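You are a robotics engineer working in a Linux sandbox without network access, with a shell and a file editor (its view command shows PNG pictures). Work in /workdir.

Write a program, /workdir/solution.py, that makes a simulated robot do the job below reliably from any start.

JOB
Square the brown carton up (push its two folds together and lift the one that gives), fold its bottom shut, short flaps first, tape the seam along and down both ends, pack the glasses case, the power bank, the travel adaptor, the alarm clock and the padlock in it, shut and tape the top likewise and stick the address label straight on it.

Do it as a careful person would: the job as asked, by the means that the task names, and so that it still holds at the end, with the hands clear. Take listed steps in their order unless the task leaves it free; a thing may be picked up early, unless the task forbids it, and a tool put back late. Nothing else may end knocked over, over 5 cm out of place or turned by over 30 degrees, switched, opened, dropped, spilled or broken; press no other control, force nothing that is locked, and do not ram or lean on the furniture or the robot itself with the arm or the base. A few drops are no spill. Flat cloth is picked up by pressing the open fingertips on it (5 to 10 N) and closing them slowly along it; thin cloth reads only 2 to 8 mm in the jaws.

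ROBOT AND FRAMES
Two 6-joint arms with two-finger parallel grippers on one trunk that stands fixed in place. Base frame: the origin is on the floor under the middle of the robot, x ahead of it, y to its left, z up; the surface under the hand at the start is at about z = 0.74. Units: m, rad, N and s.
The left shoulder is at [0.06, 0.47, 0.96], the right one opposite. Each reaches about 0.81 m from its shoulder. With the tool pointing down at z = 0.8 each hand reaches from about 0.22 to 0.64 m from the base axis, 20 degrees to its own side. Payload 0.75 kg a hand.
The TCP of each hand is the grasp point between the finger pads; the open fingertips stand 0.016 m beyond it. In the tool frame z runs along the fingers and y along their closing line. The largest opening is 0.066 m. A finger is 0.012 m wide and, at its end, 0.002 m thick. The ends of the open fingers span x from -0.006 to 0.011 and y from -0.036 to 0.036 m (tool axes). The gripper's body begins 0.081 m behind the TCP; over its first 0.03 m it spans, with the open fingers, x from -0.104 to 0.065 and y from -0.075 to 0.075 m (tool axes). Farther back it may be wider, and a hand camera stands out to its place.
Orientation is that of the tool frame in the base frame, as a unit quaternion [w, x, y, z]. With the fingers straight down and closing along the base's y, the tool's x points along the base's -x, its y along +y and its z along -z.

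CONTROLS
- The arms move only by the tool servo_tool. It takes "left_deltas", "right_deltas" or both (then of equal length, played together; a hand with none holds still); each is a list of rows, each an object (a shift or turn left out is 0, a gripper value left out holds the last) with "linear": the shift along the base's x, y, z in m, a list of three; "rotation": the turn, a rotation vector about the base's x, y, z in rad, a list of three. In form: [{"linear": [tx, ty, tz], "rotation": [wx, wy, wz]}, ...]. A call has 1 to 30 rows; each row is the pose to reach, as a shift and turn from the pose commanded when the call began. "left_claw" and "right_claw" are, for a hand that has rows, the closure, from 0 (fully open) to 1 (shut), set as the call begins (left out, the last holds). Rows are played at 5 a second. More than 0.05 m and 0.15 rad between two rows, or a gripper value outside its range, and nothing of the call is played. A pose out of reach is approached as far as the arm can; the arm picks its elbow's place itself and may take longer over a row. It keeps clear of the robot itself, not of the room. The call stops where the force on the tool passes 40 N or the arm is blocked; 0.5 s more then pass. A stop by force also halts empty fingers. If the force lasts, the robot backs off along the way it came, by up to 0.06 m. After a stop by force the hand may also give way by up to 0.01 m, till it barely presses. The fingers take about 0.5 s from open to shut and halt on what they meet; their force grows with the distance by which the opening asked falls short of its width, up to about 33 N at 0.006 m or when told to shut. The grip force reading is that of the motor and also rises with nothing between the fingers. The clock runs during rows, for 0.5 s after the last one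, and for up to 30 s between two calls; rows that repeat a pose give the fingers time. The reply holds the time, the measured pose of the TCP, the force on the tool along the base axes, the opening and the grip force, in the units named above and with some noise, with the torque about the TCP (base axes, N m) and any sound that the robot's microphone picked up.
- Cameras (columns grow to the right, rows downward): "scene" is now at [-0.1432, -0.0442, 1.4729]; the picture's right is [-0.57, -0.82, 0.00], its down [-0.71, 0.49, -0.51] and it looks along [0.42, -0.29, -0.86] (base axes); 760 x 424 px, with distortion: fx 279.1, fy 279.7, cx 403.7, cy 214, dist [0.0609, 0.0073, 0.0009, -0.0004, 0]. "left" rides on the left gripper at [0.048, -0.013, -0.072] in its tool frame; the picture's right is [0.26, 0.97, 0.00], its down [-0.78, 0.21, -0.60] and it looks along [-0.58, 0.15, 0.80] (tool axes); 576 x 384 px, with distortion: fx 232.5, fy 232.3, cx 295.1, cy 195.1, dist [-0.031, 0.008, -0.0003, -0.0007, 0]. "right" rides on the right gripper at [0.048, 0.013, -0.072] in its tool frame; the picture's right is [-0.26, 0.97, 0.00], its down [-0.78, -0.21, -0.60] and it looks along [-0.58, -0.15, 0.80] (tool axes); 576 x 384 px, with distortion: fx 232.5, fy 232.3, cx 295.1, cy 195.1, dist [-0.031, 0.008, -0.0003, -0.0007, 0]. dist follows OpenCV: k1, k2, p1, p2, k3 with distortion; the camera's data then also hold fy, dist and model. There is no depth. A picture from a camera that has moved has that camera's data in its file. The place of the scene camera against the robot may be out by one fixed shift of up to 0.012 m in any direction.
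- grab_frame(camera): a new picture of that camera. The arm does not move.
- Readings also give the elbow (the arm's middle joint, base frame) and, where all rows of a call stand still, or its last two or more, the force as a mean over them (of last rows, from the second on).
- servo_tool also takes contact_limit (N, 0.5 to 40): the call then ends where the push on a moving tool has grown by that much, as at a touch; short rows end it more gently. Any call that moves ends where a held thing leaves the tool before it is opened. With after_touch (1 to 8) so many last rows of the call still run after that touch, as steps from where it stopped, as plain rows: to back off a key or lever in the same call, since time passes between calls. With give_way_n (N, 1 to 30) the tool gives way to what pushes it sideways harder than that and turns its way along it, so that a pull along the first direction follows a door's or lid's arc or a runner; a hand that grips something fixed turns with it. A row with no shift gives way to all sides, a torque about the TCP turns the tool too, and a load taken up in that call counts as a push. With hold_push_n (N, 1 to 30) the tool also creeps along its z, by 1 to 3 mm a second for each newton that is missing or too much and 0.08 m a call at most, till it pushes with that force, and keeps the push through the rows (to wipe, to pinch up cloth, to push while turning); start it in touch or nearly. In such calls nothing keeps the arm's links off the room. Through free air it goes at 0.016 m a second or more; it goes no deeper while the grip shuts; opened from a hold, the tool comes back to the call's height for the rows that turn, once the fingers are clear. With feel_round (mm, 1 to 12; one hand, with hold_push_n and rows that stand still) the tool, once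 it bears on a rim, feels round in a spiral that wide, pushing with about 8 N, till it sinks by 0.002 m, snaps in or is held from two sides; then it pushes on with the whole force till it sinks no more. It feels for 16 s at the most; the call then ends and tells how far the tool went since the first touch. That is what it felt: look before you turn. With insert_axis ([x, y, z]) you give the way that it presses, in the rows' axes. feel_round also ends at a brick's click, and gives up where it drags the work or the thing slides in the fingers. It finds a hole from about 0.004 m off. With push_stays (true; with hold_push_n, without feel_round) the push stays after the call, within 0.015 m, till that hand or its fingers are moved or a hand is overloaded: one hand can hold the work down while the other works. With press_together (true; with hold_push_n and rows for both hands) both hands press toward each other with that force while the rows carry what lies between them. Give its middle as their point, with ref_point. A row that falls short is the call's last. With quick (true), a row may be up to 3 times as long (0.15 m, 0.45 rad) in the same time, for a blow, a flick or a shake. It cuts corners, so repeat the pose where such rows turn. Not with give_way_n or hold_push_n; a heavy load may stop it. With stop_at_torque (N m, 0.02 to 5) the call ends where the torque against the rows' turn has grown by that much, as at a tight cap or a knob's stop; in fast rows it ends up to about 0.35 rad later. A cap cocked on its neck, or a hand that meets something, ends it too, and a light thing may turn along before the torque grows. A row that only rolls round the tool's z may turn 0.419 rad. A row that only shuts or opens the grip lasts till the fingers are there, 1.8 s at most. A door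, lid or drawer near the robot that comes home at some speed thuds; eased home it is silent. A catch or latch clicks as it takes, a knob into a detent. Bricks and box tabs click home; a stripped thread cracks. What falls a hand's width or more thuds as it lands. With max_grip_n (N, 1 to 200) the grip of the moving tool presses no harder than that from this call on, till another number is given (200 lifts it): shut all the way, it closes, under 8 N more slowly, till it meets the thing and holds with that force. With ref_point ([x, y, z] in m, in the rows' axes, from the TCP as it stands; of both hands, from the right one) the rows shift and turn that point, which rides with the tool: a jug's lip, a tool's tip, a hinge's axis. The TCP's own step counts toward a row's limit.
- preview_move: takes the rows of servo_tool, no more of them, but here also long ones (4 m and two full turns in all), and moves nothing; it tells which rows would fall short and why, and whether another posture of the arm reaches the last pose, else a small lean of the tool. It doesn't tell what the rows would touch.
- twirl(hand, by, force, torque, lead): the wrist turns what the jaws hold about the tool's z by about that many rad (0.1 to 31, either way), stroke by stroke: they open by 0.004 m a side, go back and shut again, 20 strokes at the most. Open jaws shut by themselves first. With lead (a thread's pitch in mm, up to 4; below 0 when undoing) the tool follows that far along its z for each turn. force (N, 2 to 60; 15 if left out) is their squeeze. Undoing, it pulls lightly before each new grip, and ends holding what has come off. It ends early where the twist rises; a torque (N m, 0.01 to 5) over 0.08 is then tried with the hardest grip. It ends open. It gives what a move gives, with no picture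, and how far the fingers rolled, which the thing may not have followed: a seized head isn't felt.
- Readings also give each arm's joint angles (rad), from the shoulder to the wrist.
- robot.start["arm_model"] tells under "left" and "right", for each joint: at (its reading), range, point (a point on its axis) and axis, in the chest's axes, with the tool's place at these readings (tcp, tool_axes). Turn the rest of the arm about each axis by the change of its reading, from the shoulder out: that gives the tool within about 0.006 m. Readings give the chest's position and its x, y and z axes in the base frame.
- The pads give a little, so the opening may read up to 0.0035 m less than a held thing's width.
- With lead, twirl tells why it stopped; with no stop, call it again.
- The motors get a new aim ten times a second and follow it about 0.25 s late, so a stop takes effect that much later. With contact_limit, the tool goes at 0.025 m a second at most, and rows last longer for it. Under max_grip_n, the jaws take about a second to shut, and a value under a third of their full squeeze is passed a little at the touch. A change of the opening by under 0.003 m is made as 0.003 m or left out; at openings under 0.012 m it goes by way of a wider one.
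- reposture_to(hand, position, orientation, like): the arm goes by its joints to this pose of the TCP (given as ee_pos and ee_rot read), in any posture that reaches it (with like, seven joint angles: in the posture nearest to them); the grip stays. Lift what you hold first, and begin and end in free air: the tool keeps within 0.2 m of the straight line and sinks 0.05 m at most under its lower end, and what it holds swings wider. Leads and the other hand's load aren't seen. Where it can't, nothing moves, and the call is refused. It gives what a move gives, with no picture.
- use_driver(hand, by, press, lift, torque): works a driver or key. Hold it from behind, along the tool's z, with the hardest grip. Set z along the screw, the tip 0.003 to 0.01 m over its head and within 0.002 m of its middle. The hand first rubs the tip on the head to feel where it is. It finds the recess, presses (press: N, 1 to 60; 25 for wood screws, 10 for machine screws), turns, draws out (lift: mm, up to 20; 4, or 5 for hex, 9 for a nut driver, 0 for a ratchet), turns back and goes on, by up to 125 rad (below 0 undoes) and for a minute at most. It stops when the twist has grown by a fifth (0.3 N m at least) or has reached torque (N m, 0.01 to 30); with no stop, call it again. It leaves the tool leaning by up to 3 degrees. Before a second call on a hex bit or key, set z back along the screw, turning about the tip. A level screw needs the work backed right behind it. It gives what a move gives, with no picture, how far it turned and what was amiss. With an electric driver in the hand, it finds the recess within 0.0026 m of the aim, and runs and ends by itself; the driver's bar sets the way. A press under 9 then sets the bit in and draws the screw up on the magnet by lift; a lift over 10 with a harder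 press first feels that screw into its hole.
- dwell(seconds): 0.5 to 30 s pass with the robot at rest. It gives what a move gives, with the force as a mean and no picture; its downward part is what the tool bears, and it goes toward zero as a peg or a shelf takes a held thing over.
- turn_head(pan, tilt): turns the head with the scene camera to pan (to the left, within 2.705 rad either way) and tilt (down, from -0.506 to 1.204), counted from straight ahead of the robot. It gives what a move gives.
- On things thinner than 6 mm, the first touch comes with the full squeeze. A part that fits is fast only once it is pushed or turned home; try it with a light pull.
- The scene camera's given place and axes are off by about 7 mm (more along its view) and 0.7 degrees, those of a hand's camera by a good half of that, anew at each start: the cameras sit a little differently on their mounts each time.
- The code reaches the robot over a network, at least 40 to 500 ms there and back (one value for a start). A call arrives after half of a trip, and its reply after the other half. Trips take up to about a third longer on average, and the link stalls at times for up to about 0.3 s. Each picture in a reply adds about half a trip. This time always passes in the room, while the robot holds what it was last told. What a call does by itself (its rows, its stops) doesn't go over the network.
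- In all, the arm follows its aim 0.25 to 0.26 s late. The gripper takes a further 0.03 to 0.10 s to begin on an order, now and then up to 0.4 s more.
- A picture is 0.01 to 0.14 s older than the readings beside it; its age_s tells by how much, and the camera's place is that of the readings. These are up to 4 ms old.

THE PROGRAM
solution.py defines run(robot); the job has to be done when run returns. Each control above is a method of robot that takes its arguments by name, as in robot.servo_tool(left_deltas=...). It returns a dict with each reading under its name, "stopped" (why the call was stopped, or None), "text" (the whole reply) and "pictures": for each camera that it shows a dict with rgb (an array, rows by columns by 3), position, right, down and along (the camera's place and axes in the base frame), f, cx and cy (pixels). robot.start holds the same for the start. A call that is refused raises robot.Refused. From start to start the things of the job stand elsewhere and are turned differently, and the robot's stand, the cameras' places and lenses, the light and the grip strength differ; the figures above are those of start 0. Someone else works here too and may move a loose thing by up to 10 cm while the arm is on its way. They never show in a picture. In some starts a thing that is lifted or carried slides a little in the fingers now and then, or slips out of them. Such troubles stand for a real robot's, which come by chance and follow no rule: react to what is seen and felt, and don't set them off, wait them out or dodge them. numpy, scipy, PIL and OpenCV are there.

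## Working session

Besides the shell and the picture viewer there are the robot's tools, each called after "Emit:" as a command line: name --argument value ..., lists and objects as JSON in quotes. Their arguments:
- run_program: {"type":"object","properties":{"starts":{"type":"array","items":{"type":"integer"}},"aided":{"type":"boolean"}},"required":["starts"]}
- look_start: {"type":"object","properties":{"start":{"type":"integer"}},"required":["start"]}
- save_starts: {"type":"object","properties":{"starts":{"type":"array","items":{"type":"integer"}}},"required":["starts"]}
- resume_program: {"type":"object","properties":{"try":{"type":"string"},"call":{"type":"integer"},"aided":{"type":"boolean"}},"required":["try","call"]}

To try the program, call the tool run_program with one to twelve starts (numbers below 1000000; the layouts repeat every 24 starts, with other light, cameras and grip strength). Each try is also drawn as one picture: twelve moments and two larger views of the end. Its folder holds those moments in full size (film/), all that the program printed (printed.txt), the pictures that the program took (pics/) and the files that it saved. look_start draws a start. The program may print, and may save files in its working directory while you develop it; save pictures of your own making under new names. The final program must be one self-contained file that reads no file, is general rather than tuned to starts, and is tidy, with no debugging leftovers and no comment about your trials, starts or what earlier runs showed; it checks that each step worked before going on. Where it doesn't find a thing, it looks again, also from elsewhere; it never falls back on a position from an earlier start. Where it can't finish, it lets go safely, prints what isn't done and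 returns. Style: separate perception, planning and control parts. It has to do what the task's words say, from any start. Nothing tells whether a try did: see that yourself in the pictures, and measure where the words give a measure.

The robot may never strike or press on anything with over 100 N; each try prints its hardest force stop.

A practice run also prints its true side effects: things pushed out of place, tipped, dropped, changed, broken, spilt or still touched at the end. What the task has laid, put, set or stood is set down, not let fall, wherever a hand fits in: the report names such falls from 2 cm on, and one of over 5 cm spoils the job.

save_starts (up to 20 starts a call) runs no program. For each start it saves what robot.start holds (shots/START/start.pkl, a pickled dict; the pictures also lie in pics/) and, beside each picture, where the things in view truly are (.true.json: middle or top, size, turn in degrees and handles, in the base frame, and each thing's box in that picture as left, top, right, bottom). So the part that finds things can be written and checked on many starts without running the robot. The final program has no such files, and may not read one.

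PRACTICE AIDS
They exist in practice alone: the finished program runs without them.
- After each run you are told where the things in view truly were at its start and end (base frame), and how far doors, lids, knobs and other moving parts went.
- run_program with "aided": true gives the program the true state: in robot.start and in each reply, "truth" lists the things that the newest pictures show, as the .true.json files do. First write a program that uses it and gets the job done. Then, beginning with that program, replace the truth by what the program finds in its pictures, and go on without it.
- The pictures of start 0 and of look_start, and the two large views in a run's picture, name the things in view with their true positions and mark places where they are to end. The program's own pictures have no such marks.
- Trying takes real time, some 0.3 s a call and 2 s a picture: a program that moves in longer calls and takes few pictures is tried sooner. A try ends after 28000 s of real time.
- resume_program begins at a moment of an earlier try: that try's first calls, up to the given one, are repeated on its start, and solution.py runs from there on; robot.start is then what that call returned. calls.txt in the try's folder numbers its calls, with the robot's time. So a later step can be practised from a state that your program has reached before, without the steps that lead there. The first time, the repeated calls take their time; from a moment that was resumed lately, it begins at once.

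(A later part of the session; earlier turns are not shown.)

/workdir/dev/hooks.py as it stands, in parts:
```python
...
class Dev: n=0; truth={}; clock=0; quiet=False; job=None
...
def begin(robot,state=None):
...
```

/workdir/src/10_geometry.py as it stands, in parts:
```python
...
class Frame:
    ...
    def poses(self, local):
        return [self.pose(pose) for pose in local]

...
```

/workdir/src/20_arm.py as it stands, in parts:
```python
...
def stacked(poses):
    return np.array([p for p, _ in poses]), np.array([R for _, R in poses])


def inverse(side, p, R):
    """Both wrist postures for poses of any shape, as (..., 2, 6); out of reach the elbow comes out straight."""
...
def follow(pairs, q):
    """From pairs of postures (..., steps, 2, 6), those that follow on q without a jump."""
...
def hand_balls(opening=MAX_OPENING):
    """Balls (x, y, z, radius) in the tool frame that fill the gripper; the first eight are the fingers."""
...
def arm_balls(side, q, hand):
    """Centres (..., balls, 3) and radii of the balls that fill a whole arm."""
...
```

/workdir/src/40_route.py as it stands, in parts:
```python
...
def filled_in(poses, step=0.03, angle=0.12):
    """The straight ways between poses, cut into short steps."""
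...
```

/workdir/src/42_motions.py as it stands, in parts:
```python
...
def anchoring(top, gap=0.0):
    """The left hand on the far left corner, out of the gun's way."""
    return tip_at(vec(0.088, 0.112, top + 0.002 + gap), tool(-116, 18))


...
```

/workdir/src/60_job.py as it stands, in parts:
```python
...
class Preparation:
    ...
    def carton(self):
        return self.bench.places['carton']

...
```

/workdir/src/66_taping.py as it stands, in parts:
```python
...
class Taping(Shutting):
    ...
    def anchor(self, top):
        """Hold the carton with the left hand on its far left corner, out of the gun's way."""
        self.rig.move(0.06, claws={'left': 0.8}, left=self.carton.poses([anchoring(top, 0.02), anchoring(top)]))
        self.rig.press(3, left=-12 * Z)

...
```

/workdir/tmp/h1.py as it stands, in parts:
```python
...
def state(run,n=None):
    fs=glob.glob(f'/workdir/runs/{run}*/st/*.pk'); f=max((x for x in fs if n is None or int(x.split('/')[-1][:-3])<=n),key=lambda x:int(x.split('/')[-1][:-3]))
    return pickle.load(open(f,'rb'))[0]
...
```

```bash
cd /workdir; cat dev/core.py dev/hooks.py dev/ed.py dev/mv.py | cut -c1-200; cat tmp/r1.py dev/fake.py | cut -c1-220
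```

```text
"dev access to the src parts, with logging and resume"
import glob,os,sys,pickle,time
import numpy as np
np.set_printoptions(precision=4,suppress=True,linewidth=160)
for _f in sorted(glob.glob('/workdir/src/*.py')): exec(compile(open(_f).read(),_f,'exec'))
exec(compile(open('/workdir/dev/hooks.py').read(),'/workdir/dev/hooks.py','exec'))
import os,sys,glob,pickle,time
class Dev: n=0; truth={}; clock=0; quiet=False; job=None
_call=Rig.call
def _logged(s,control,**a):
    Dev.n+=1; r=_call(s,control,**a); Dev.clock=r.get('clock',Dev.clock)
    for t in r.get('truth',[]): Dev.truth[t['name']]=dict(t,n=Dev.n)
    if control in('servo_tool','reposture_to'):
        for k in SIDES:
            if k+'_deltas' in a or a.get('hand')==k:
                h=s.arms[k]; p,R=h.pose; dp,dR=h.aim
                print(f"[{Dev.n} t={Dev.clock:.0f}] {k[0]} p={p.round(3)} e={((p-dp)*1000).round().astype(int)} re={deg(rotvec_of(R@dR.T)).round().astype(int)} f={np.round(r[k+'_wrist_force']).astype(
    for l in r['text'].split('\n'):
        if l.startswith(('heard','stopped')) or 'leant' in l: print('   >>',Dev.n,l[:150])
    if control=='grab_frame':
        c=a['camera']; os.makedirs('my',exist_ok=True); p=r['pictures'][c]; name=f'my/{Dev.n:03d}_{c}'; cv2.imwrite(name+'.png',p['rgb'][:,:,::-1])
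        pickle.dump({'pic':{k:v for k,v in p.items() if k!='rgb'},'truth':r.get('truth'),'arms':{k:dict(s.arms[k].__dict__) for k in SIDES},'scene_error':s.scene_error},open(name+'.pkl','wb'))
    return r
Rig.call=_logged
def save(rig):
    os.makedirs('st',exist_ok=True); rb=rig.robot; rig.robot=None
    pickle.dump((Dev.job or rig,Dev.n,Dev.truth),open(f'st/{Dev.n}.pk','wb')); rig.robot=rb
def _saving(f):
    def g(s,*a,**k):
        try: return f(s,*a,**k)
        finally: save(s)
    return g
for _n in('play','reposture','wait'): setattr(Rig,_n,_saving(getattr(Rig,_n)))
def flaps(*only):
    out=[]; o2=[]
    for n,t in Dev.truth.items():
        if t['n']!=Dev.n: continue
        if 'now' in t:
            if abs(t['now'])>0.5: out.append(f"{n.replace('brown carton ','').replace(' flap','').replace(' wall','').replace(' bottom','B').replace(' top','T')}={t['now']:g}")
        elif n=='brown carton' or any(o in n for o in only) or ('tape' in n and 'gun' not in n): o2.append(f"{n.split()[-1]} {t.get('centre',t.get('top'))} yaw {t.get('yaw')} tilt {t.get('tilt')}")
    print('    T',' '.join(sorted(out)),'|','; '.join(o2))
def see(rig,c='scene',*only):
    rig.call('grab_frame',camera=c); flaps(*only); save(rig)
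def begin(robot,state=None):
    sys.stdout=open('log.txt','w',buffering=1); rig=Rig(robot)
    if state:
        f=glob.glob(f"/workdir/runs/{state[0]:03d}_*{state[2] if len(state)>2 else str()}/st/{state[1]}.pk*")[0]; d=pickle.load(open(f,'rb'))
        if f.endswith('pk'):
            o,Dev.n,Dev.truth=d; getattr(o,'rig',o).robot=robot; return o
        Dev.n,Dev.truth=d['n'],d['truth']
        for k,h in rig.arms.items(): e=d[k]; h.offsets=e['off']; h.commanded=e['cp'],e['cR']; h.posture=e['dq']; h.direction=e['dir']; h.reading=e['q']; h.read_position=e['rp']; h.opening=e['open']
        rig.right.mount=np.r_[rad([-0.41,-0.37,0.13]),0.0047,0.0001,-0.0033]; rig.left.mount=np.r_[rad([-0.14,-0.25,0.33]),0,-0.0003,0.0044]
    return rig
def errs(j):
    o=[]
    for k,f in j.bench.places.items():
        t=Dev.truth.get({'label':'address label','carton':'brown carton left wall','gun':'tape gun'}.get(k,k))
        if t and f and k!='carton':
            c=f.moved(w=0.0135*(k=='padlock')); o.append(f"{k.split()[-1][:4]} {((c.origin-t['centre'])[:2]*1000).round().astype(int)} {wrap(f.yaw-t['yaw'],90):.0f}")
    print('ERR',Dev.n,'; '.join(o))
_solve=Calibration.solve
def _s(s):
    r=_solve(s); print('CAL share',round(r,2)); return r
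Calibration.solve=_s
_plan_move=plan_move
def plan_move(name,*a):
    c=_plan_move(name,*a); print('MOVE',name,c and (c.side,c.hold,c.spot)); return c
def ctruth():
    T=Dev.truth; o={}
    for k,t in T.items():
        if 'now' in t and t['n']>=Dev.n-1: o[k.replace('brown carton ','').replace(' flap','').replace(' wall','').replace(' bottom','B').replace(' top','T')]=t['now']
    t=T.get('brown carton'); s=f"{t['centre']} yaw {t['yaw']+90:.1f} tilt {t.get('tilt')}" if t and t['n']>=Dev.n-1 else ''
    return s+' '+' '.join(f'{k}={v:g}' for k,v in o.items() if abs(v)>0.5)
_fc=Bench.fit_carton
def _fit(s,*a,**k):
    r=_fc(s,*a,**k); print('FIT',Dev.n,s.places['carton'],np.round(r,1),'| T',ctruth()); return r
Bench.fit_carton=_fit
def steps(robot,cls,todo,state=None):
    import traceback
    j=begin(robot,state)
    if state: j.__class__=cls
    else: j=cls(robot)
    Dev.job=j
    try:
        for s in todo:
            print('STEP',getattr(s,'__name__',s),Dev.n); save(j.rig)
            if isinstance(s,str): j.attempt(getattr(j,s))
            else: s(j)
        print('DONE',Dev.n); save(j.rig)
    except Exception: print('FAILED',Dev.n,''.join(traceback.format_exc().splitlines(True)[-12:]))
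Dev.watch=None
def _watching(f):
    def g(s,*a,**k):
        r=f(s,*a,**k)
        if Dev.watch:
            for c in Dev.watch: s.call('grab_frame',camera=c)
            print('  T',ctruth())
        return r
    return g
Rig.move=_watching(Rig.move); Rig.wait=_watching(Rig.wait)
def watch(*c):
    def f(j): Dev.watch=c
    return f
def fin(j): Dev.watch=None; j.withdraw(); j.rig.call('grab_frame',camera='scene'); print('  T',ctruth())

def gtruth(j):
    T=Dev.truth; t=T.get('red tape gun'); b=T.get('brown carton inside') 
    if not t or t['n']!=Dev.n or not j.rig.right.taken: return ''
    p,R=j.rig.right.pose; G=R@gun_in_hand(GUN_DROOP).T
    c=vec(*t['centre']); a=unit(c-vec(*t['handles'][0])); Gt=spin(np.cross(unit(G@vec(0.0939,0.0179,0)),a))@G; rt=c+Gt@ROLLER
    F=Frame(*b['top'][:2],wrap(b['yaw']+90,180)) if b and b['n']==Dev.n else j.carton
    return f"roller {(F.local(rt)*1000).round()} box {F} z {b['top'][2] if b else 0} {'' if b and b['n']==Dev.n else 'old'}"
_w2=Rig.move
def _mv(s,*a,**k):
    r=_w2(s,*a,**k)
    if Dev.watch and Dev.job.rig.right.taken and Dev.job.rig.right.taken[0]=='gun': print('  G',gtruth(Dev.job))
    return r
Rig.move=_mv

def whole(robot,state=None,first=0,last=99,extra={}):
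    "the whole job, or steps first..last after a resume"
    import traceback
    j=begin(robot,state)
    if state: j.__class__=Labelling
    else: j=Labelling(robot)
    Dev.job=j; t0=time.process_time()
    try:
        for k,(what,*step) in list(enumerate(job_steps(j)))[first:last+1]:
            print('STEP',k,what,Dev.n,'t=%.0f cpu=%.0f'%(Dev.clock,time.process_time()-t0)); save(j.rig); Dev.watch=extra.get(k)
            j.attempt(*step)
        print('DONE',Dev.n,'t=%.0f cpu=%.0f'%(Dev.clock,time.process_time()-t0)); save(j.rig)
    except Exception: print('FAILED',Dev.n,''.join(traceback.format_exc().splitlines(True)[-12:]))

_lg=Preparation.let_go
def _let(s):
    import traceback
    e=sys.exc_info()
    if e[0]: print('WHERE',Dev.n,e[0].__name__,' '.join(f'{f.name}:{f.lineno}' for f in traceback.extract_tb(e[2]) if '/src/' in f.filename))
    return _lg(s)
Preparation.let_go=_let
_si=Taping.sight
def _sight(s,top):
    r=_si(s,top); print('SIGHT',s.carton,((r.frame.origin-s.carton.origin)@s.carton.R*1000).round()[:2],round((r.top-top)*1000)); return r
Taping.sight=_sight
_st=Taping.stick
def _stick(s,line,place,tries):
    n=Dev.n; r=_st(s,line,place,tries)
    if Dev.n-n>1 or r is None: print('STUCK',round(place[0],3),round(place[1],3),f'x{Dev.n-n}','' if r else 'NO')
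    return r
Taping.stick=_stick
_fb=Taping.find_bare
def _bare(s,top):
    r=_fb(s,top); print('BARE',r); return r
Taping.find_bare=_bare
def sub(f,a,b,n=1):
    import glob
    f=glob.glob('/workdir/src/'+f+'*')[0]; s=open(f).read(); assert a in s,(f,a); open(f,'w').write(s.replace(a,b) if n==0 else s.replace(a,b,n))
def redef(f,name,new):
    "replace a top-level def/class or a method"
    import glob,re
    f=glob.glob('/workdir/src/'+f+'*')[0]; L=open(f).read().split('\n')
    i=[k for k,l in enumerate(L) if re.match(r'\s*(def|class) '+name+r'\b',l)][0]; ind=len(L[i])-len(L[i].lstrip()); j=i+1
    while j<len(L) and (not L[j].strip() or len(L[j])-len(L[j].lstrip())>ind): j+=1
    while not L[j-1].strip(): j-=1
    if not new:
        while j<len(L) and not L[j].strip(): j+=1
    open(f,'w').write('\n'.join(L[:i]+(new.strip('\n').split('\n') if new else [])+L[j:]))
"dev/mv.py RUN cols x0,y0,x1,y1 start:pic ... : pictures of several starts"
import cv2,numpy as np,sys,glob
run,cols,crop=sys.argv[1],int(sys.argv[2]),list(map(int,sys.argv[3].split(','))); ims=[]
for a in sys.argv[4:]:
    s,n=a.split(':'); f=(glob.glob(f'/workdir/runs/{run}_start{s}/my/{n}*.png') if n.isdigit() else [n])[0]; i=cv2.imread(f)
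    if 'scene' in f: i=i[crop[1]:crop[3],crop[0]:crop[2]]
    i=cv2.resize(i,(510,340),interpolation=cv2.INTER_CUBIC); cv2.putText(i,a,(5,18),0,0.6,(0,0,255),2); ims.append(i)
ims+=[ims[0]*0]*(-len(ims)%cols)
cv2.imwrite('/workdir/tmp/v.png',np.vstack([np.hstack(ims[k:k+cols]) for k in range(0,len(ims),cols)]))
"offline rehearsal of the whole job"
import sys; sys.path.insert(0,'/workdir/dev')
from fake import *
def fs(s,top,*e):
    fl=s.fl if top==s.top else OPEN; s.top,s.fl=top,fl
    s.bench.note('carton',s.carton,standing_carton(s.carton,top,fl if len(e)>1 else e[0])); return fl if len(e)>1 else e[0]
def after(name,f):
    g=getattr(Labelling,name)
    def h(s,*a,**k): r=g(s,*a,**k); f(s); return r
    setattr(Labelling,name,h)
Labelling.find_standing=fs
after('fold_far_flap',lambda s:setattr(s,'fl',(0,78,42,78))); after('fold_near_flap',lambda s:setattr(s,'fl',FOLDED)); after('hold_shut',lambda s:setattr(s,'fl',SHUT))
Labelling.find_flat=lambda s:s.withdraw()
def fl(s,shears=None,slides=(0,)):
    s.bench.note('carton',s.carton.moved(u=slides[0]),lying_carton(s.carton.moved(u=slides[0]),shears[-1] if shears else s.shear)); return shears[-1] if shears else s.shear
Labelling.find_lying=fl; after('overbend',lambda s:(setattr(s,'shear',100),s.bench.note('carton',s.carton.moved(u=-0.025),lying_carton(s.carton.moved(u=-0.025),100))))
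Labelling.find_turned=lambda s:(s.withdraw(),s.turned.pop(0))[1]
Rig.heard=lambda s,w:1
core.find_seam=lambda v,f,t:f; core.find_roller=lambda v,r,a:r; core.shows_tape=lambda *a:True
class V:
    def project(s,p): return p
    def on_level(s,p,z): return p[None]
Bench.look=lambda s,c='scene':V()
Rig.look=lambda s,c:View(FR.start['pictures'][c],type('A',(),dict(side=c,reading=np.delete(FR.start[c+'_joint angles'],2)))) 
Labelling.find_stuck_label=lambda s:(s.withdraw(),None if s.bench.places['label'] else Frame(*s.carton.world(LABEL_SPOT.origin)[:2],s.carton.yaw-90))[1]
_f=Bench.find
def f2(s,name,v,near=None):
    if name=='gun': F.width=0.02
    return None if name=='label' and s.rig.left.opening<0.03 else _f(s,name,v,near)
Bench.find=f2
after('lay',lambda s:s.bench.places.update(label=None))
_pe=Labelling.peel
def pe(s,k): F.width=0; _pe(s,k)
Labelling.peel=pe
Labelling.attempt=lambda s,step,*a,**k:step(*a)
_pd=core.plan_drag
def pd(name,f,*a):
    r=_pd(name,f,*a); print('DRAG',name[:4],r and (r[0],(r[1][2][0]-r[1][1][0]).round(2)),end=' ')
    if r: F.j.bench.note(name,Frame(*(f.origin+r[1][2][0]-r[1][1][0])[:2],f.yaw))
    return r
core.plan_drag=pd
_jf=job_for
def job_for(*a): F.j=_jf(*a); return F.j
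_print=print
core.print=lambda *a,**k:None
for n in map(int,sys.argv[1:]):
    j=job_for(n,Labelling); j.top=j.fl=None; j.shear=2; j.turned=[0,180]; print('\n==',n,end=' '); t0=time.time()
    low={k:round(float(st.rate(site.numbers[None],j.bench.table,j.bench.fixed_blocks(),-9)[0]),1) for k,(st,site) in j.plan.items()}; print({k:v for k,v in low.items() if v<0.6},end=' ')
    for what,step,*a in job_steps(j)[2:]:
        try: step(*a)
        except Trouble as e: print('\n   !!',what,e,[f'{f.name}:{f.lineno}' for f in traceback.extract_tb(e.__traceback__) if '/src/6' in f.filename or '/src/7' in f.filename][-3:],end=' '); break
        if what=='make room': print('|',end=' ')
    print(f'cpu {time.time()-t0:.0f}',end='',flush=True)
"kinematic rehearsal: perfect robot, perception replaced by the bench's own record"
from core import *
import core,traceback
class FR:
    class Refused(Exception): pass
    start=pickle.load(open('/workdir/shots/14/start.pkl','rb'))
class F: t=0; calls=0; log=[]
def call(s,name,**kw):
    F.t+=0.8; F.calls+=1
    for k,h in s.arms.items():
        h.reading=h.posture-h.offsets; h.read_position=forward(k,h.reading)[0]
        if k+'_claw' in kw: h.opening=max(0.066*(1-kw[k+'_claw']),F.width*(kw[k+'_claw']==1 and 'max_grip_n' in kw))
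        if k+'_deltas' in kw:
            p=ZERO;Q=np.eye(3); F.t+=0.2*len(kw[k+'_deltas'])/(1+('left_deltas' in kw and 'right_deltas' in kw))
            for d in kw[k+'_deltas']:
                p2=vec(*d['linear']);Q2=spin(vec(*d['rotation']))
                if norm(p2-p)>0.05 or norm(rotvec_of(Q2@Q.T))>0.15: print('STEP',where(),end=' ')
                p,Q=p2,Q2
    return {'stopped':None,'text':'','pictures':FR.start['pictures']}
def where(): return [f'{f.name}:{f.lineno}' for f in traceback.extract_stack() if '/src/6' in f.filename or '/src/7' in f.filename][-1:]
Rig.call=call; core.save=lambda r:None; F.width=0.04
_play=Rig.play
def play(s,paths,*a,**k):
    for side,p in paths.items():
        sl=slack(np.r_[[s.arms[side].posture],p])
        if sl<-0.02: print(f'SLACK {sl:.2f} {side}',where(),end=' ')
    return _play(s,paths,*a,**k)
Rig.play=play
def find(s,name,view,near=None):
    if name in ITEMS: F.width=ITEMS[name].width
    return s.places[name]
Bench.find=find; Bench.look=lambda s,c='scene':None
def job_for(n,cls):
    L=pickle.load(open('/workdir/tmp/layouts.pk','rb'))[n]; j=cls(FR()); b=j.bench; b.table=L['table']; F.t=F.calls=0
    for k,a in j.rig.arms.items(): a.posture=AWAY.copy(); a.reading=AWAY.copy(); a.settle()
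    for k,f in {**L['items'],'gun':L['gun'],'label':L['label']}.items(): b.note(k,f)
    b.note('carton',L['flat'],lying_carton(L['flat'],2)); j.rig.blocks['card']=L['card']
    f=f'/workdir/tmp/plan{n}.pk'
    if os.path.exists(f) and os.path.getmtime(f)>max(os.path.getmtime(x) for x in glob.glob('/workdir/src/4[24]*')): j.plan=pickle.load(open(f,'rb'))
    else: j.plan=plan_sites(b.table,b.fixed_blocks(),j.carton,b.places['label']); pickle.dump(j.plan,open(f,'wb'))
    return j
_pm=core._plan_move
def pm(name,*a):
    c=_pm(name,*a); print(f'{name.split()[-1][:4]}:'+(f'{c.side[0]}{c.hold[1]}/{c.hold[2]}{"o"*bool(c.hold[3])}>({c.spot.x:.2f},{c.spot.y:.2f})' if c else 'None'),end=' '); return c
core.plan_move=pm
```

```bash
cd /workdir; dev/ev 113_start5 200; dev/ev 113_start6 200; grep -n "" runs/113_start6/log.txt | sed -n '1,400p' | awk 'NR>150' | cut -c1-220 | tail -60
```

```text
== 113_start5
<0:0> <1:6> <2:48> clear_next: the power bank is not to be seen @95 clear_next:204 relocate:114 <3:121> <4:133> square: (right hand): F 49 N  @154 square:56 overbend:89  <5:166> <6:182> <7:234> tape_shut: the roller is not to be made out @283 tape_shut:137 sight:63 tape_shut: the roller is not to be made out @327 tape_shut:137 sight:63 ST -0.14 -0.03 x4  ST -0.097 0.012 x2  ST -0.054 0.012 x4  ST -0.032 0.012 x2  ST 0.075 0.012 x10 NO ST 0.097 0.012 x10 NO ST 0.115 0.012 x10 NO tape_shut: (right hand): the arm was blocked (hand on something outside) @448 tape_shut:139 lay_strip:102 roll:73  FAILED 460 
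== 113_start6
<0:0> <1:6> <2:47> clear_next: the alarm clock is not where it was @67 clear_next:208 put_aside:217 carry:168 take:131 <3:143> <4:165> <5:194> <6:210> <7:262> ST 0.097 0.012 x10 NO ST 0.115 0.012 x10 NO tape_shut: (right hand): the arm was blocked (hand on the other arm) @357 tape_shut:139 lay_strip:102 roll:73  FAILED 369 
341:[317 t=799] l p=[ 0.384 -0.197  0.951] e=[-2  0  3] re=[0 0 0] f=[-4  2 17] op=0.0659
342:[317 t=799] r p=[ 0.566 -0.514  0.995] e=[-2 -4 -3] re=[0 0 0] f=[ 20 -14  -6] op=0.0221
343:   >> 317 heard: rip
344:[318 t=801] l p=[ 0.384 -0.198  0.951] e=[-2  0  3] re=[0 0 0] f=[-3  2 19] op=0.0659
345:[318 t=801] r p=[ 0.563 -0.508  1.029] e=[-2 -2 -2] re=[0 0 0] f=[  4  -5 -10] op=0.0223
346:   >> 318 heard: rip
347:[319 t=802] l p=[ 0.384 -0.197  0.951] e=[-1  0  3] re=[0 0 0] f=[-2  0 14] op=0.0659
348:[319 t=802] r p=[ 0.561 -0.499  1.052] e=[ 0 -1 -1] re=[0 1 0] f=[18 -8 -4] op=0.0223
349:[320 t=805] l p=[ 0.384 -0.197  0.951] e=[-1  0  3] re=[0 0 0] f=[-2  0 16] op=0.0659
350:[320 t=805] r p=[ 0.542 -0.465  1.105] e=[ 1 -1 -2] re=[0 0 0] f=[16 -6  0] op=0.0221
351:[321 t=808] l p=[ 0.384 -0.197  0.951] e=[-2  0  3] re=[0 0 0] f=[-2  1 16] op=0.0659
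352:[321 t=808] r p=[ 0.504 -0.394  1.131] e=[ 2  1 -2] re=[0 0 0] f=[13  0  2] op=0.0218
353:[322 t=810] l p=[ 0.384 -0.197  0.951] e=[-1  0  3] re=[0 0 0] f=[-2  0 17] op=0.0659
354:[322 t=810] r p=[ 0.496 -0.386  1.127] e=[0 1 2] re=[ 1  0 -1] f=[10 -1  6] op=0.0218
355:   >> 322 heard: rip
356:[323 t=812] l p=[ 0.384 -0.197  0.951] e=[-1  0  3] re=[0 0 0] f=[-3  0 16] op=0.0659
357:[323 t=812] r p=[ 0.476 -0.352  1.132] e=[-1  0  2] re=[1 0 0] f=[9 0 8] op=0.0218
358:   >> 323 heard: rip
359:[324 t=814] l p=[ 0.384 -0.197  0.951] e=[-1  0  3] re=[0 0 0] f=[-2  1 15] op=0.0659
360:[324 t=814] r p=[ 0.46  -0.325  1.132] e=[-1  0  2] re=[1 0 0] f=[8 2 8] op=0.0218
361:   >> 324 heard: rip
362:[325 t=816] l p=[ 0.384 -0.197  0.951] e=[-2  0  3] re=[0 0 0] f=[-2  1 16] op=0.0659
363:[325 t=816] r p=[ 0.449 -0.302  1.133] e=[0 1 2] re=[1 0 0] f=[9 3 6] op=0.0218
364:   >> 325 heard: rip
365:[326 t=817] l p=[ 0.384 -0.197  0.951] e=[-2  0  3] re=[0 0 0] f=[-1  2 17] op=0.0659
366:[326 t=817] r p=[ 0.436 -0.281  1.133] e=[0 0 2] re=[ 1 -1  0] f=[6 1 5] op=0.0218
367:   >> 326 heard: rip
368:[327 t=819] l p=[ 0.384 -0.197  0.951] e=[-2  0  3] re=[0 0 0] f=[-2  1 17] op=0.0659
369:[327 t=819] r p=[ 0.423 -0.26   1.133] e=[-1 -1  2] re=[0 0 0] f=[-4 -6 -1] op=0.0218
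370:   >> 327 heard: rip
371:[328 t=821] l p=[ 0.384 -0.197  0.951] e=[-2  0  3] re=[0 0 0] f=[-2  2 17] op=0.0659
372:[328 t=821] r p=[ 0.412 -0.236  1.132] e=[0 1 2] re=[1 0 0] f=[-2 -5  0] op=0.0218
373:   >> 328 heard: rip
374:[329 t=823] l p=[ 0.383 -0.198  0.952] e=[-2 -1  4] re=[ 0  0 -1] f=[-1  2  4] op=0.0659
375:[330 t=824] l p=[ 0.376 -0.179  0.973] e=[ 0  1 -1] re=[0 0 0] f=[  3 -13 -11] op=0.0659
376:[331 t=826] l p=[ 0.377 -0.173  0.969] e=[-55 -75  23] re=[ 2  1 24] f=[  2 -11 -12] op=0.0133
377:[332 t=828] l p=[ 0.375 -0.169  0.956] e=[-57 -70   9] re=[ 4  1 24] f=[ 0 -3 -2] op=0.0132
378:[333 t=829] l p=[ 0.375 -0.169  0.955] e=[-57 -70   9] re=[ 4  1 24] f=[ 0 -1 -2] op=0.0132
379:[333 t=829] r p=[ 0.397 -0.211  1.132] e=[0 1 2] re=[1 0 0] f=[-2 -5 -2] op=0.0218
380:   >> 333 heard: rip
381:[334 t=831] l p=[ 0.375 -0.168  0.955] e=[-57 -70   8] re=[ 4  1 24] f=[ 0 -2 -1] op=0.0132
382:[334 t=831] r p=[ 0.381 -0.183  1.131] e=[0 1 2] re=[1 0 0] f=[-3 -7 -2] op=0.0218
383:   >> 334 heard: rip
384:[335 t=834] l p=[ 0.375 -0.168  0.954] e=[-57 -69   8] re=[ 4  1 24] f=[-1 -1 -1] op=0.0132
385:[335 t=834] r p=[ 0.366 -0.154  1.128] e=[ 4 -3  2] re=[0 0 0] f=[-1 -9 -4] op=0.0218
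386:   >> 335 heard: rip
387:[336 t=836] l p=[ 0.375 -0.168  0.954] e=[-57 -69   7] re=[ 4  1 24] f=[-1  0  1] op=0.0132
388:[336 t=836] r p=[ 0.351 -0.124  1.118] e=[ 9 -8 -3] re=[-2  0  0] f=[ -1 -14  -7] op=0.0224
389:[337 t=836] l p=[ 0.375 -0.168  0.954] e=[-57 -69   7] re=[ 4  1 24] f=[-1  1  1] op=0.0132
390:[337 t=836] r p=[ 0.35  -0.124  1.118] e=[ 8 -8 -3] re=[-2  0 -1] f=[  0 -13  -7] op=0.0225
391:[338 t=838] l p=[ 0.376 -0.167  0.953] e=[-56 -68   7] re=[ 4  1 24] f=[-1  0  0] op=0.013
392:[338 t=838] r p=[ 0.355 -0.119  1.123] e=[ 7 -6  2] re=[-2  0  0] f=[ -3 -10  -8] op=0.0225
393:[339 t=839] l p=[ 0.376 -0.167  0.953] e=[-56 -68   7] re=[ 4  1 24] f=[0 2 2] op=0.0127
394:[339 t=839] r p=[ 0.355 -0.118  1.121] e=[ 7 -5  1] re=[-1  0  0] f=[ 1 -3  3] op=0.0225
395:[340 t=841] l p=[ 0.374 -0.168  0.954] e=[-58 -70   7] re=[ 4  1 24] f=[-1 -2  0] op=0.0132
396:[340 t=841] r p=[ 0.343 -0.125  1.123] e=[ 7 -5  2] re=[-1 -1  0] f=[ 8 11  0] op=0.0225
397:[341 t=842] l p=[ 0.374 -0.168  0.954] e=[-58 -69   7] re=[ 4  1 24] f=[-1  1  2] op=0.0132
398:[341 t=842] r p=[ 0.341 -0.126  1.118] e=[ 5 -6 -2] re=[-1  0  0] f=[5 2 0] op=0.0225
399:[342 t=844] l p=[ 0.379 -0.166  0.954] e=[-53 -67   7] re=[ 4  1 24] f=[0 0 0] op=0.0134
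400:[342 t=844] r p=[ 0.357 -0.116  1.125] e=[ 3 -6  4] re=[-2 -1  1] f=[ -5 -10  -6] op=0.0224
```

```bash
cd /workdir; ls runs/113_start6; sed -n '329,333p' runs/113_start6/calls.txt | cut -c1-400; cat tmp/h1.py; grep -n "e=\[" runs/113_start5/log.txt | awk -F'[][]' '$2+0>395 && $2+0<420' | cut -c1-150; grep SIGHT runs/11[23]*/log.txt
```

```text
calls.txt
film
film.png
log.txt
my
pics
printed.txt
solution.py
st
329 822.9 s servo_tool
330 824.2 s servo_tool
331 825.9 s servo_tool
332 827.6 s servo_tool
333 829.3 s servo_tool
import sys; sys.path.insert(0,'/workdir/dev')
from core import *
def state(run,n=None):
    fs=glob.glob(f'/workdir/runs/{run}*/st/*.pk'); f=max((x for x in fs if n is None or int(x.split('/')[-1][:-3])<=n),key=lambda x:int(x.split('/')[-1][:-3]))
    return pickle.load(open(f,'rb'))[0]
def who(j,side,q,skip=()):
    c,r=arm_balls(side,q,j.rig.arms[side].balls)
    return sorted((round(float((b.distance(c)-r).min()),3),k,int((b.distance(c)-r).argmin())) for k,b in j.rig.blocks.items() if k not in skip)[:3]
442:[396 t=843] l p=[ 0.387 -0.198  0.951] e=[-2 -1  3] re=[ 0 -1 -1] f=[-2  5 20] op=0.0659
443:[396 t=843] r p=[ 0.575 -0.502  1.025] e=[-1 -6 -4] re=[0 0 0] f=[  5  -4 -11] op=0.0222
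445:[397 t=844] l p=[ 0.388 -0.197  0.951] e=[-1  0  3] re=[ 0 -1  0] f=[-2  4 19] op=0.0659
446:[397 t=844] r p=[ 0.572 -0.489  1.05 ] e=[ 0 -1 -2] re=[0 0 0] f=[15 -7 -5] op=0.0222
447:[398 t=846] l p=[ 0.388 -0.197  0.951] e=[-1  0  3] re=[ 0 -1  0] f=[-2  4 20] op=0.0659
448:[398 t=846] r p=[ 0.554 -0.454  1.104] e=[ 1  0 -1] re=[0 0 0] f=[16 -5 -1] op=0.0222
449:[399 t=850] l p=[ 0.388 -0.197  0.951] e=[-1  0  3] re=[ 0 -1  0] f=[-3  4 18] op=0.0659
450:[399 t=850] r p=[ 0.514 -0.383  1.13 ] e=[1 2 0] re=[0 0 0] f=[16 -1  2] op=0.0218
451:[400 t=851] l p=[ 0.388 -0.197  0.951] e=[-1  0  3] re=[ 0 -1  0] f=[-2  3 18] op=0.0659
452:[400 t=851] r p=[ 0.507 -0.375  1.126] e=[-1  1  1] re=[1 0 0] f=[11  0  7] op=0.0218
454:[401 t=853] l p=[ 0.388 -0.197  0.951] e=[-1  0  3] re=[ 0 -1  0] f=[-2  4 19] op=0.0659
455:[401 t=853] r p=[ 0.489 -0.34   1.13 ] e=[1 2 2] re=[1 0 0] f=[11  1  8] op=0.0218
456:[402 t=854] l p=[ 0.388 -0.197  0.951] e=[-1 -1  3] re=[ 0 -1  0] f=[-3  7 21] op=0.0659
457:[402 t=854] r p=[ 0.488 -0.34   1.13 ] e=[0 2 2] re=[ 1  0 -1] f=[ 3 -1  1] op=0.0218
460:[403 t=856] l p=[ 0.387 -0.198  0.951] e=[-2 -1  3] re=[ 0 -1 -1] f=[-3  6 19] op=0.0659
461:[403 t=856] r p=[ 0.472 -0.313  1.13 ] e=[0 1 2] re=[1 0 0] f=[11  3  7] op=0.0218
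463:[404 t=857] l p=[ 0.387 -0.198  0.951] e=[-2 -1  3] re=[ 0 -1  0] f=[-2  6 20] op=0.0659
464:[404 t=857] r p=[ 0.46  -0.292  1.131] e=[0 0 2] re=[0 0 0] f=[9 4 7] op=0.0218
465:[405 t=858] l p=[ 0.387 -0.198  0.951] e=[-2 -1  3] re=[ 0 -1 -1] f=[-3  7 20] op=0.0659
466:[405 t=858] r p=[ 0.46  -0.292  1.131] e=[0 0 2] re=[1 0 0] f=[6 2 4] op=0.0218
467:[406 t=859] l p=[ 0.388 -0.197  0.951] e=[-1 -1  3] re=[ 0 -1  0] f=[-3  4 19] op=0.0659
468:[406 t=859] r p=[ 0.467 -0.29   1.131] e=[ 1 -1  2] re=[0 0 0] f=[ -8  -4 -11] op=0.0218
470:[407 t=861] l p=[ 0.388 -0.197  0.951] e=[-1 -1  3] re=[ 0 -1  0] f=[-2  4 18] op=0.0659
471:[407 t=861] r p=[ 0.466 -0.287  1.131] e=[0 2 2] re=[1 0 0] f=[-4 -2  1] op=0.0218
473:[408 t=862] l p=[ 0.388 -0.197  0.951] e=[-1  0  3] re=[ 0 -1  0] f=[-2  0 16] op=0.0659
474:[408 t=862] r p=[ 0.455 -0.267  1.131] e=[1 0 2] re=[0 0 0] f=[4 2 2] op=0.0218
475:[409 t=863] l p=[ 0.388 -0.197  0.951] e=[-1  0  2] re=[ 0 -1  0] f=[-2  3 19] op=0.0659
476:[409 t=863] r p=[ 0.454 -0.266  1.131] e=[0 1 2] re=[0 0 0] f=[8 2 9] op=0.0218
479:[410 t=864] l p=[ 0.388 -0.197  0.951] e=[-1 -1  3] re=[ 0 -1  0] f=[-3  3 17] op=0.0659
480:[410 t=864] r p=[ 0.441 -0.245  1.131] e=[0 1 2] re=[1 0 0] f=[-7 -5 -4] op=0.0218
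482:[411 t=866] l p=[ 0.388 -0.197  0.951] e=[-1 -1  3] re=[ 0 -1  0] f=[-2  4 18] op=0.0659
483:[411 t=866] r p=[ 0.429 -0.223  1.131] e=[0 1 3] re=[1 0 0] f=[-6 -7 -4] op=0.0218
485:[412 t=868] l p=[ 0.387 -0.198  0.952] e=[-2 -1  4] re=[ 0 -1 -1] f=[-1 -4  0] op=0.0659
486:[413 t=869] l p=[ 0.379 -0.18   0.971] e=[ 0 -1 -3] re=[0 0 0] f=[  2 -12 -11] op=0.0659
487:[414 t=871] l p=[ 0.38  -0.176  0.967] e=[-56 -78  21] re=[ 3  1 25] f=[  1 -12 -12] op=0.0137
488:[415 t=872] l p=[ 0.377 -0.171  0.953] e=[-59 -73   6] re=[ 5  1 25] f=[ 0 -6 -4] op=0.0137
489:[416 t=874] l p=[ 0.377 -0.171  0.953] e=[-59 -73   6] re=[ 5  1 25] f=[ 1 -7 -4] op=0.0137
490:[416 t=874] r p=[ 0.414 -0.197  1.131] e=[0 1 3] re=[ 1 -1  0] f=[-5 -8  0] op=0.0218
492:[417 t=876] l p=[ 0.377 -0.171  0.953] e=[-59 -73   6] re=[ 5  1 25] f=[ 0 -6 -4] op=0.0137
493:[417 t=876] r p=[ 0.399 -0.171  1.13 ] e=[1 0 3] re=[ 1 -1  0] f=[-5 -9 -3] op=0.0218
495:[418 t=878] l p=[ 0.377 -0.171  0.953] e=[-59 -73   6] re=[ 5  1 25] f=[ 0 -4 -2] op=0.0133
496:[418 t=878] r p=[ 0.385 -0.143  1.125] e=[ 6 -5  1] re=[-2 -1  1] f=[ -3 -11  -4] op=0.0218
497:[419 t=878] l p=[ 0.377 -0.171  0.953] e=[-59 -73   6] re=[ 5  1 25] f=[ 0 -4 -1] op=0.0133
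498:[419 t=878] r p=[ 0.385 -0.143  1.125] e=[ 6 -5  1] re=[-2 -1  1] f=[ -2 -11  -3] op=0.0218
runs/112_start14/log.txt:SIGHT (0.4139, -0.2511, 29.8) [0.0094 0.002  0.001 ]
runs/112_start14/log.txt:SIGHT (0.3994, -0.2606, 22.3) [0.005  0.0003 0.0001]
runs/112_start16/log.txt:SIGHT (0.4130, -0.2568, 30.2) [-0.0017 -0.0003  0.0001]
runs/112_start16/log.txt:SIGHT (0.4044, -0.2615, 23.7) [-0.0068 -0.0025  0.0039]
runs/113_start3/log.txt:SIGHT (0.4125, -0.2527, 29.6) [-9.  3.] -1
runs/113_start5/log.txt:SIGHT (0.4163, -0.2528, 29.8) [4. 3.] -2
runs/113_start6/log.txt:SIGHT (0.4121, -0.2538, 29.8) [ 1. -1.] -1
```

```bash
cd /workdir; cat src/20_arm.py src/40_route.py
```

```text
# ======================================================================== arm model

SHOULDER = {'left': vec(0.06, 0.47, 0.96), 'right': vec(0.06, -0.47, 0.96)}
JOINT_SIGN = {'left': vec(-1, 1, 1, -1, 1, -1), 'right': vec(1, 1, 1, 1, 1, 1)}
JOINT_LOW = vec(-3.0543, -1.8151, 0.0349, -3.0543, -1.8326, -3.0543)
JOINT_HIGH = vec(3.0543, 1.2217, 3.1067, 3.0543, 2.1991, 3.0543)
ELBOW_BENT = 0.72                      # a straighter elbow misreads forces
UPPER_ARM, FOREARM, HAND = vec(0.0596, 0, 0.3), 0.3, 0.1997
FINGERTIP = vec(0.0037, 0, 0.016)
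MAX_OPENING = 0.066
SAG = vec(0.011, 0.003, 0.0026, 0.013, 0.013, 0.03)          # rad per N m of the arm's own weight
GIVE = vec(0.011, 0.0038, 0.0044, 0.013, 0.013, 0.096)       # rad per N m of any other load


def about(axis, angle):
    """Rotation matrices about the y (1) or z (2) axis for an array of angles."""
    R = np.zeros(np.shape(angle) + (3, 3))
    i, j = (axis + 1) % 3, (axis + 2) % 3
    R[..., axis, axis] = 1
    R[..., i, i] = R[..., j, j] = np.cos(angle)
    R[..., j, i] = np.sin(angle)
    R[..., i, j] = -R[..., j, i]
    return R


def chain(side, q):
    """Elbow, wrist, TCP and the six links' axes; q may hold many postures."""
    q = q * JOINT_SIGN[side]
    axes = [about(2, q[..., 0])]
    for joint, axis in enumerate((1, 1, 2, 1, 2), 1):
        axes.append(axes[-1] @ about(axis, q[..., joint]))
    elbow = SHOULDER[side] + axes[1] @ UPPER_ARM
    wrist = elbow + axes[2][..., 2] * FOREARM
    return elbow, wrist, wrist + axes[5][..., 2] * HAND, axes


def forward(side, q):
    _, _, tcp, axes = chain(side, q)
    return tcp, axes[5]


def stacked(poses):
    return np.array([p for p, _ in poses]), np.array([R for _, R in poses])


def inverse(side, p, R):
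    """Both wrist postures for poses of any shape, as (..., 2, 6); out of reach the elbow comes out straight."""
    w = p - R[..., 2] * HAND - SHOULDER[side]
    upper, crook = norm(UPPER_ARM), np.arctan2(UPPER_ARM[0], UPPER_ARM[2])
    bend = np.arccos(np.clip(((w * w).sum(-1) - upper ** 2 - FOREARM ** 2) / (2 * upper * FOREARM), -1, 1))
    waist = np.arctan2(w[..., 1], w[..., 0])
    lift = (np.arctan2(np.hypot(w[..., 0], w[..., 1]), w[..., 2]) - crook
            - np.arctan2(FOREARM * np.sin(bend), upper + FOREARM * np.cos(bend)))
    M = (about(2, waist) @ about(1, lift + bend + crook)).swapaxes(-1, -2) @ R
    both = [np.stack([waist, lift, bend + crook, np.arctan2(s * M[..., 1, 2], s * M[..., 0, 2]),
                      s * np.arccos(np.clip(M[..., 2, 2], -1, 1)), np.arctan2(s * M[..., 2, 1], -s * M[..., 2, 0])], -1)
            for s in (1, -1)]
    return np.stack(both, -2) * JOINT_SIGN[side]


def follow(pairs, q):
    """From pairs of postures (..., steps, 2, 6), those that follow on q without a jump."""
    path = []
    for pair in np.moveaxis(pairs, -3, 0):
        first, second = pair[..., 0, :], pair[..., 1, :]
        q = np.where(np.abs(first - q).sum(-1, keepdims=True) < np.abs(second - q).sum(-1, keepdims=True), first, second)
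        path.append(q)
    return np.stack(path, -2)


def joint_room(path):
    """How far runs of postures (..., steps, 6) keep from the joints' ends and from a straight elbow (rad)."""
    return np.minimum(np.minimum(path - JOINT_LOW, JOINT_HIGH - path).min(-1), path[..., 2] - ELBOW_BENT).min(-1)


def largest_step(path):
    return np.abs(np.diff(path, axis=-2)).max((-1, -2), initial=0)


def slack(path):
    """The joints' room, or less where the wrist has to whirl."""
    return np.minimum(joint_room(path), 1.6 - 2 * largest_step(path))


def joint_torques(side, q, loads):
    """Torques from loads given as (point, force, number of joints that bear it)."""
    elbow, wrist, _, axes = chain(side, q)
    directions = np.array([R[:, a] for R, a in zip(axes, (2, 1, 1, 2, 1, 2))]) * JOINT_SIGN[side][:, None]
    pivots = np.array([SHOULDER[side], SHOULDER[side], elbow, wrist, wrist, wrist])
    torques = np.zeros(6)
    for point, force, n in loads:
        torques[:n] += (np.cross(point - pivots[:n], force) * directions[:n]).sum(1)
    return torques


def own_weight(side, q):
    elbow, wrist, _, axes = chain(side, q)
    masses = ((0.8, 0.3 * SHOULDER[side] + 0.7 * elbow, 2), (0.32, 0.65 * elbow + 0.35 * wrist, 3),
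              (0.41, 0.17 * elbow + 0.83 * wrist, 4), (0.115, wrist + axes[5][:, 2] * 0.047, 5),
              (0.55, wrist + axes[5] @ vec(-0.012, 0, 0.1), 6))
    return joint_torques(side, q, [(point, -9.81 * mass * Z, n) for mass, point, n in masses])


def tip_at(point, R, tip=FINGERTIP):
    """The pose that puts the middle of the fingertips at a point."""
    return point - R @ tip, R


def hand_balls(opening=MAX_OPENING):
    """Balls (x, y, z, radius) in the tool frame that fill the gripper; the first eight are the fingers."""
    fingers = [(x, s * (opening / 2 + y), z, r) for x, y, z, r in
               ((0.004, 0.001, 0.011, 0.005), (0.003, 0.005, -0.004, 0.008),
                (0.002, 0.011, -0.024, 0.014), (0.0, 0.011, -0.05, 0.022)) for s in (1, -1)]
    rail = [(0, y, -0.093, 0.02) for y in (-0.058, -0.03, 0, 0.03, 0.058)]
    cameras = [(-0.082, 0, -0.105, 0.028), (-0.045, 0, -0.12, 0.02), (0.05, 0.01, -0.085, 0.017),
               (0.05, -0.01, -0.085, 0.017)]
    motors = [(0, 0, -0.13, 0.035), (0, 0, -0.165, 0.035), (0, 0, -0.2, 0.038)]
    return np.array(fingers + rail + cameras + motors)


def arm_balls(side, q, hand):
    """Centres (..., balls, 3) and radii of the balls that fill a whole arm."""
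    elbow, wrist, tcp, axes = chain(side, q)
    links = [elbow + f * (wrist - elbow) for f in (0, 0.2, 0.4, 0.6, 0.8)]
    links += [elbow + f * (SHOULDER[side] - elbow) for f in (0.2, 0.4)]
    centres = np.concatenate([tcp[..., None, :] + hand[:, :3] @ axes[5].swapaxes(-1, -2), np.stack(links, -2)], -2)
    return centres, np.r_[hand[:, 3], [0.04] * len(links)]


# ======================================================================== planning

JOINT_REACH = vec(0.5, 0.5, 0.4, 0.15, 0.2, 0.1)      # about how far the hand goes per rad of each joint
ROBOT_BODY = [Block(BASE, (-0.5, 0.18), (-0.59, 0.59), (0, 0.835))] + [
    Block(Frame(0.06, y, 0), (-0.07, 0.06), (-0.06, 0.06), (0, 1.0)) for y in (0.47, -0.47)]


def clearance(side, q, hand, blocks, other=None):
    """Least distance of the arm from the blocks and from the other arm's balls, for each posture."""
    centres, radii = arm_balls(side, q, hand)
    gaps = np.min([block.distance(centres) for block in blocks], 0) - radii
    if other is not None:
        apart = norm(centres[..., None, :] - other[0], axis=-1) - other[1]
        gaps = np.minimum(gaps, apart.min(-1) - radii)
    return gaps.min(-1)


def filled_in(poses, step=0.03, angle=0.12):
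    """The straight ways between poses, cut into short steps."""
    dense = [poses[0]]
    for a, b in zip(poses, poses[1:]):
        n = int(separation(a, b, step, angle)) + 1
        dense += between(a, b, np.arange(1, n + 1) / n)
    return dense


def best_postures(side, p, R, now=None):
    """For motions given as poses (..., steps), the slack and the postures with the better of the two wrist postures."""
    pairs = inverse(side, p, R)
    paths = follow(pairs[..., None, :, :, :], pairs[..., 0, :, :])
    room = slack(paths)
    merit = room if now is None else np.minimum(room, 0.15) - 0.002 * np.abs(paths[..., 0, :] - now).sum(-1)
    first = merit[..., 0] > merit[..., 1]
    return np.where(first, room[..., 0], room[..., 1]), np.where(first[..., None, None], paths[..., 0, :, :], paths[..., 1, :, :])


def ways_out(side, q):
    """Postures with the hand drawn up or back from where it is in the posture q."""
    p, R = forward(side, q)
    steps = np.array([length * unit(up * Z - back * R[:, 2]) for up, back in ((1, 0), (1, 1), (0, 1)) for length in (0.04, 0.1)])
    return follow(inverse(side, (p + steps)[:, None], R), q)[:, 0]


def plan_route(side, start, goal, gap, margin):
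    """Postures from start to goal whose joining lines keep gap(postures) above the margin."""
    ends = np.array([start, goal])
    gaps_at_ends = gap(ends)

    def free(q):
        away = norm((q[:, None] - ends) * JOINT_REACH, axis=-1)
        return gap(q) > np.minimum(margin, (gaps_at_ends - 0.002 + 0.2 * away).min(1))

    def line_is_free(a, b):
        n = int(norm((b - a) * JOINT_REACH) / 0.012) + 2
        return free(a + np.linspace(0, 1, n)[:, None] * (b - a)).all()

    if line_is_free(start, goal):
        return ends
    random = np.random.default_rng(0)
    nodes, new, tested = ends, np.r_[ways_out(side, start), ways_out(side, goal)], {(0, 1): False}
    for spread in (0.12, 0.25, 0.4, 0.6, 0.9):
        along = np.clip(random.uniform(-0.4, 1.4, (90, 1)), 0, 1)
        noise = random.normal(size=(90, 6)) * vec(0.6, 1, 1, 0.7, 1, 0.5) - vec(0, 0.8, 0, 0, 0, 0)
        new = np.clip(np.r_[new, start + along * (goal - start) + spread * noise], JOINT_LOW + 0.1, JOINT_HIGH - 0.1)
        new = new[new[:, 2] > ELBOW_BENT]
        nodes, new = np.r_[nodes, new[free(new)]], new[:0]
        cost = norm((nodes[:, None] - nodes) * JOINT_REACH, axis=-1) + 0.05
        for (i, j), is_free in tested.items():
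            if not is_free:
                cost[i, j] = cost[j, i] = np.inf
        for _ in range(250):
            length, previous = dijkstra(cost, indices=1, return_predecessors=True)
            if not np.isfinite(length[0]):
                break
            route = [0]
            while route[-1] != 1:
                route.append(previous[route[-1]])
            for i, j in zip(route, route[1:]):
                edge = min(i, j), max(i, j)
                if edge not in tested:
                    tested[edge] = line_is_free(nodes[i], nodes[j])
                if not tested[edge]:
                    cost[i, j] = cost[j, i] = np.inf
                    break
            else:
                return nodes[route]
    if margin > 0.005:
        return plan_route(side, start, goal, gap, margin / 3)
    raise Trouble(f'the {side} arm finds no free way')
```

```bash
cd /workdir; cat > tmp/a1.py <<'E'
from h1 import *
for run,n in (('113_start6',330),('113_start5',413)):
    j=state(run,n); L,Rr=j.rig.left,j.rig.right
    print(run,j.carton,'q',L.posture,'off',L.offsets, 'rq',Rr.posture)
    way=filled_in([L.aim]+j.carton.poses([anchoring(HIGH_TOP,0.02),anchoring(HIGH_TOP)]),0.02)
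    path=follow(inverse('left',*stacked(way)),L.posture)
    ob=arm_balls('right',Rr.posture,hand_balls(0.022))
    for q in path:
        c,r=arm_balls('left',q,L.balls); d=norm(c[:,None]-ob[0],axis=-1)-ob[1]-r[:,None]
        print(q.round(2),(q-L.offsets).round(2)[2],d.min().round(3),np.unravel_index(d.argmin(),d.shape))
    j=state(run,n+1); print('reached',j.rig.left.reading)
for run in ('112_start14','112_start16','113_start3'):
    import re
    L=[l for l in open(f'/workdir/runs/{run}/log.txt') if ' l p=' in l and 'op=0.013' in l]
    print(run,L[0][:120])
E
cd tmp; python3 a1.py
```

```text
113_start6 (0.4121, -0.2538, 29.8) q [ 1.1411  0.7636  1.1249 -1.187   0.0869  1.2151] off [-0.0058 -0.0047  0.0066 -0.0074  0.0257  0.0326] rq [ 0.7158 -0.2021  1.7254 -0.3397  0.9712  0.2216]
[ 1.14  0.76  1.12 -1.19  0.09  1.22] 1.12 0.085 (np.int64(13), np.int64(4))
[ 1.08  0.73  1.2  -1.36 -0.07  1.33] 1.19 0.099 (np.int64(13), np.int64(4))
[ 1.01  0.71  1.24 -1.39 -0.22  1.31] 1.24 0.115 (np.int64(13), np.int64(4))
[ 0.94  0.71  1.26 -1.45 -0.36  1.32] 1.26 0.133 (np.int64(13), np.int64(4))
[ 0.88  0.71  1.26 -1.52 -0.51  1.32] 1.25 0.152 (np.int64(13), np.int64(4))
[ 0.81  0.73  1.23 -1.58 -0.65  1.33] 1.22 0.172 (np.int64(13), np.int64(4))
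[ 0.81  0.75  1.24 -1.55 -0.65  1.3 ] 1.23 0.176 (np.int64(13), np.int64(4))
[ 0.81  0.76  1.24 -1.52 -0.65  1.26] 1.24 0.179 (np.int64(13), np.int64(0))
reached [ 1.127  0.752  1.159 -1.162  0.009  1.15 ]
113_start5 (0.4163, -0.2528, 29.8) q [ 1.137   0.7682  1.1162 -1.1568  0.0912  1.1857] off [-0.0227  0.0003 -0.0046  0.0398  0.0466 -0.0046] rq [ 0.7125 -0.131   1.6571 -0.3372  0.967   0.2175]
[ 1.14  0.77  1.12 -1.16  0.09  1.19] 1.12 0.076 (np.int64(13), np.int64(12))
[ 1.07  0.73  1.19 -1.41 -0.06  1.39] 1.2 0.09 (np.int64(13), np.int64(4))
[ 1.    0.71  1.24 -1.41 -0.22  1.33] 1.24 0.104 (np.int64(13), np.int64(4))
[ 0.94  0.71  1.25 -1.46 -0.37  1.33] 1.26 0.12 (np.int64(13), np.int64(4))
[ 0.87  0.72  1.25 -1.53 -0.51  1.33] 1.25 0.138 (np.int64(13), np.int64(4))
[ 0.81  0.74  1.21 -1.59 -0.66  1.34] 1.22 0.158 (np.int64(13), np.int64(4))
[ 0.81  0.76  1.22 -1.56 -0.66  1.31] 1.23 0.161 (np.int64(13), np.int64(4))
[ 0.81  0.77  1.23 -1.53 -0.66  1.27] 1.23 0.165 (np.int64(13), np.int64(4))
reached [ 1.152  0.766  1.138 -1.108  0.03   1.091]
112_start14 [310 t=782] l p=[ 0.433 -0.096  0.95 ] e=[0 0 3] re=[0 0 0] f=[-2  0  4] op=0.0133

112_start16 [329 t=856] l p=[ 0.431 -0.103  0.951] e=[ 0 -1  4] re=[0 0 0] f=[0 0 3] op=0.013

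113_start3 [321 t=732] l p=[ 0.433 -0.098  0.951] e=[ 0 -1  5] re=[0 0 0] f=[ 1 -1  4] op=0.0136
```

```bash
cd /workdir; cat > solution.py <<'E'
import sys; sys.path.insert(0,'/workdir/dev')
from core import *
def run(robot):
    j=begin(robot,(113,330,'start6')); Dev.job=j; rig=j.rig
    so=sys.stdout
    real=robot.servo_tool; seen={}
    class Stop(Exception): pass
    class P:
        Refused=robot.Refused
        def servo_tool(s,**a):
            seen.update(a); raise Stop
    import copy
    keep=copy.deepcopy(rig.left.__dict__)
    rig.robot=P()
    try: j.anchor(HIGH_TOP)
    except Stop: pass
    rig.robot=robot
    r=robot.preview_move(left_deltas=seen['left_deltas']); print(r['text'][:1500])
    for k in (1,2,3):
        r=robot.preview_move(left_deltas=seen['left_deltas'][k:]); print(k,r['text'][:500])
    r=robot.servo_tool(**seen); print(r['text'][:900])
E
```

```text
(no output)
```

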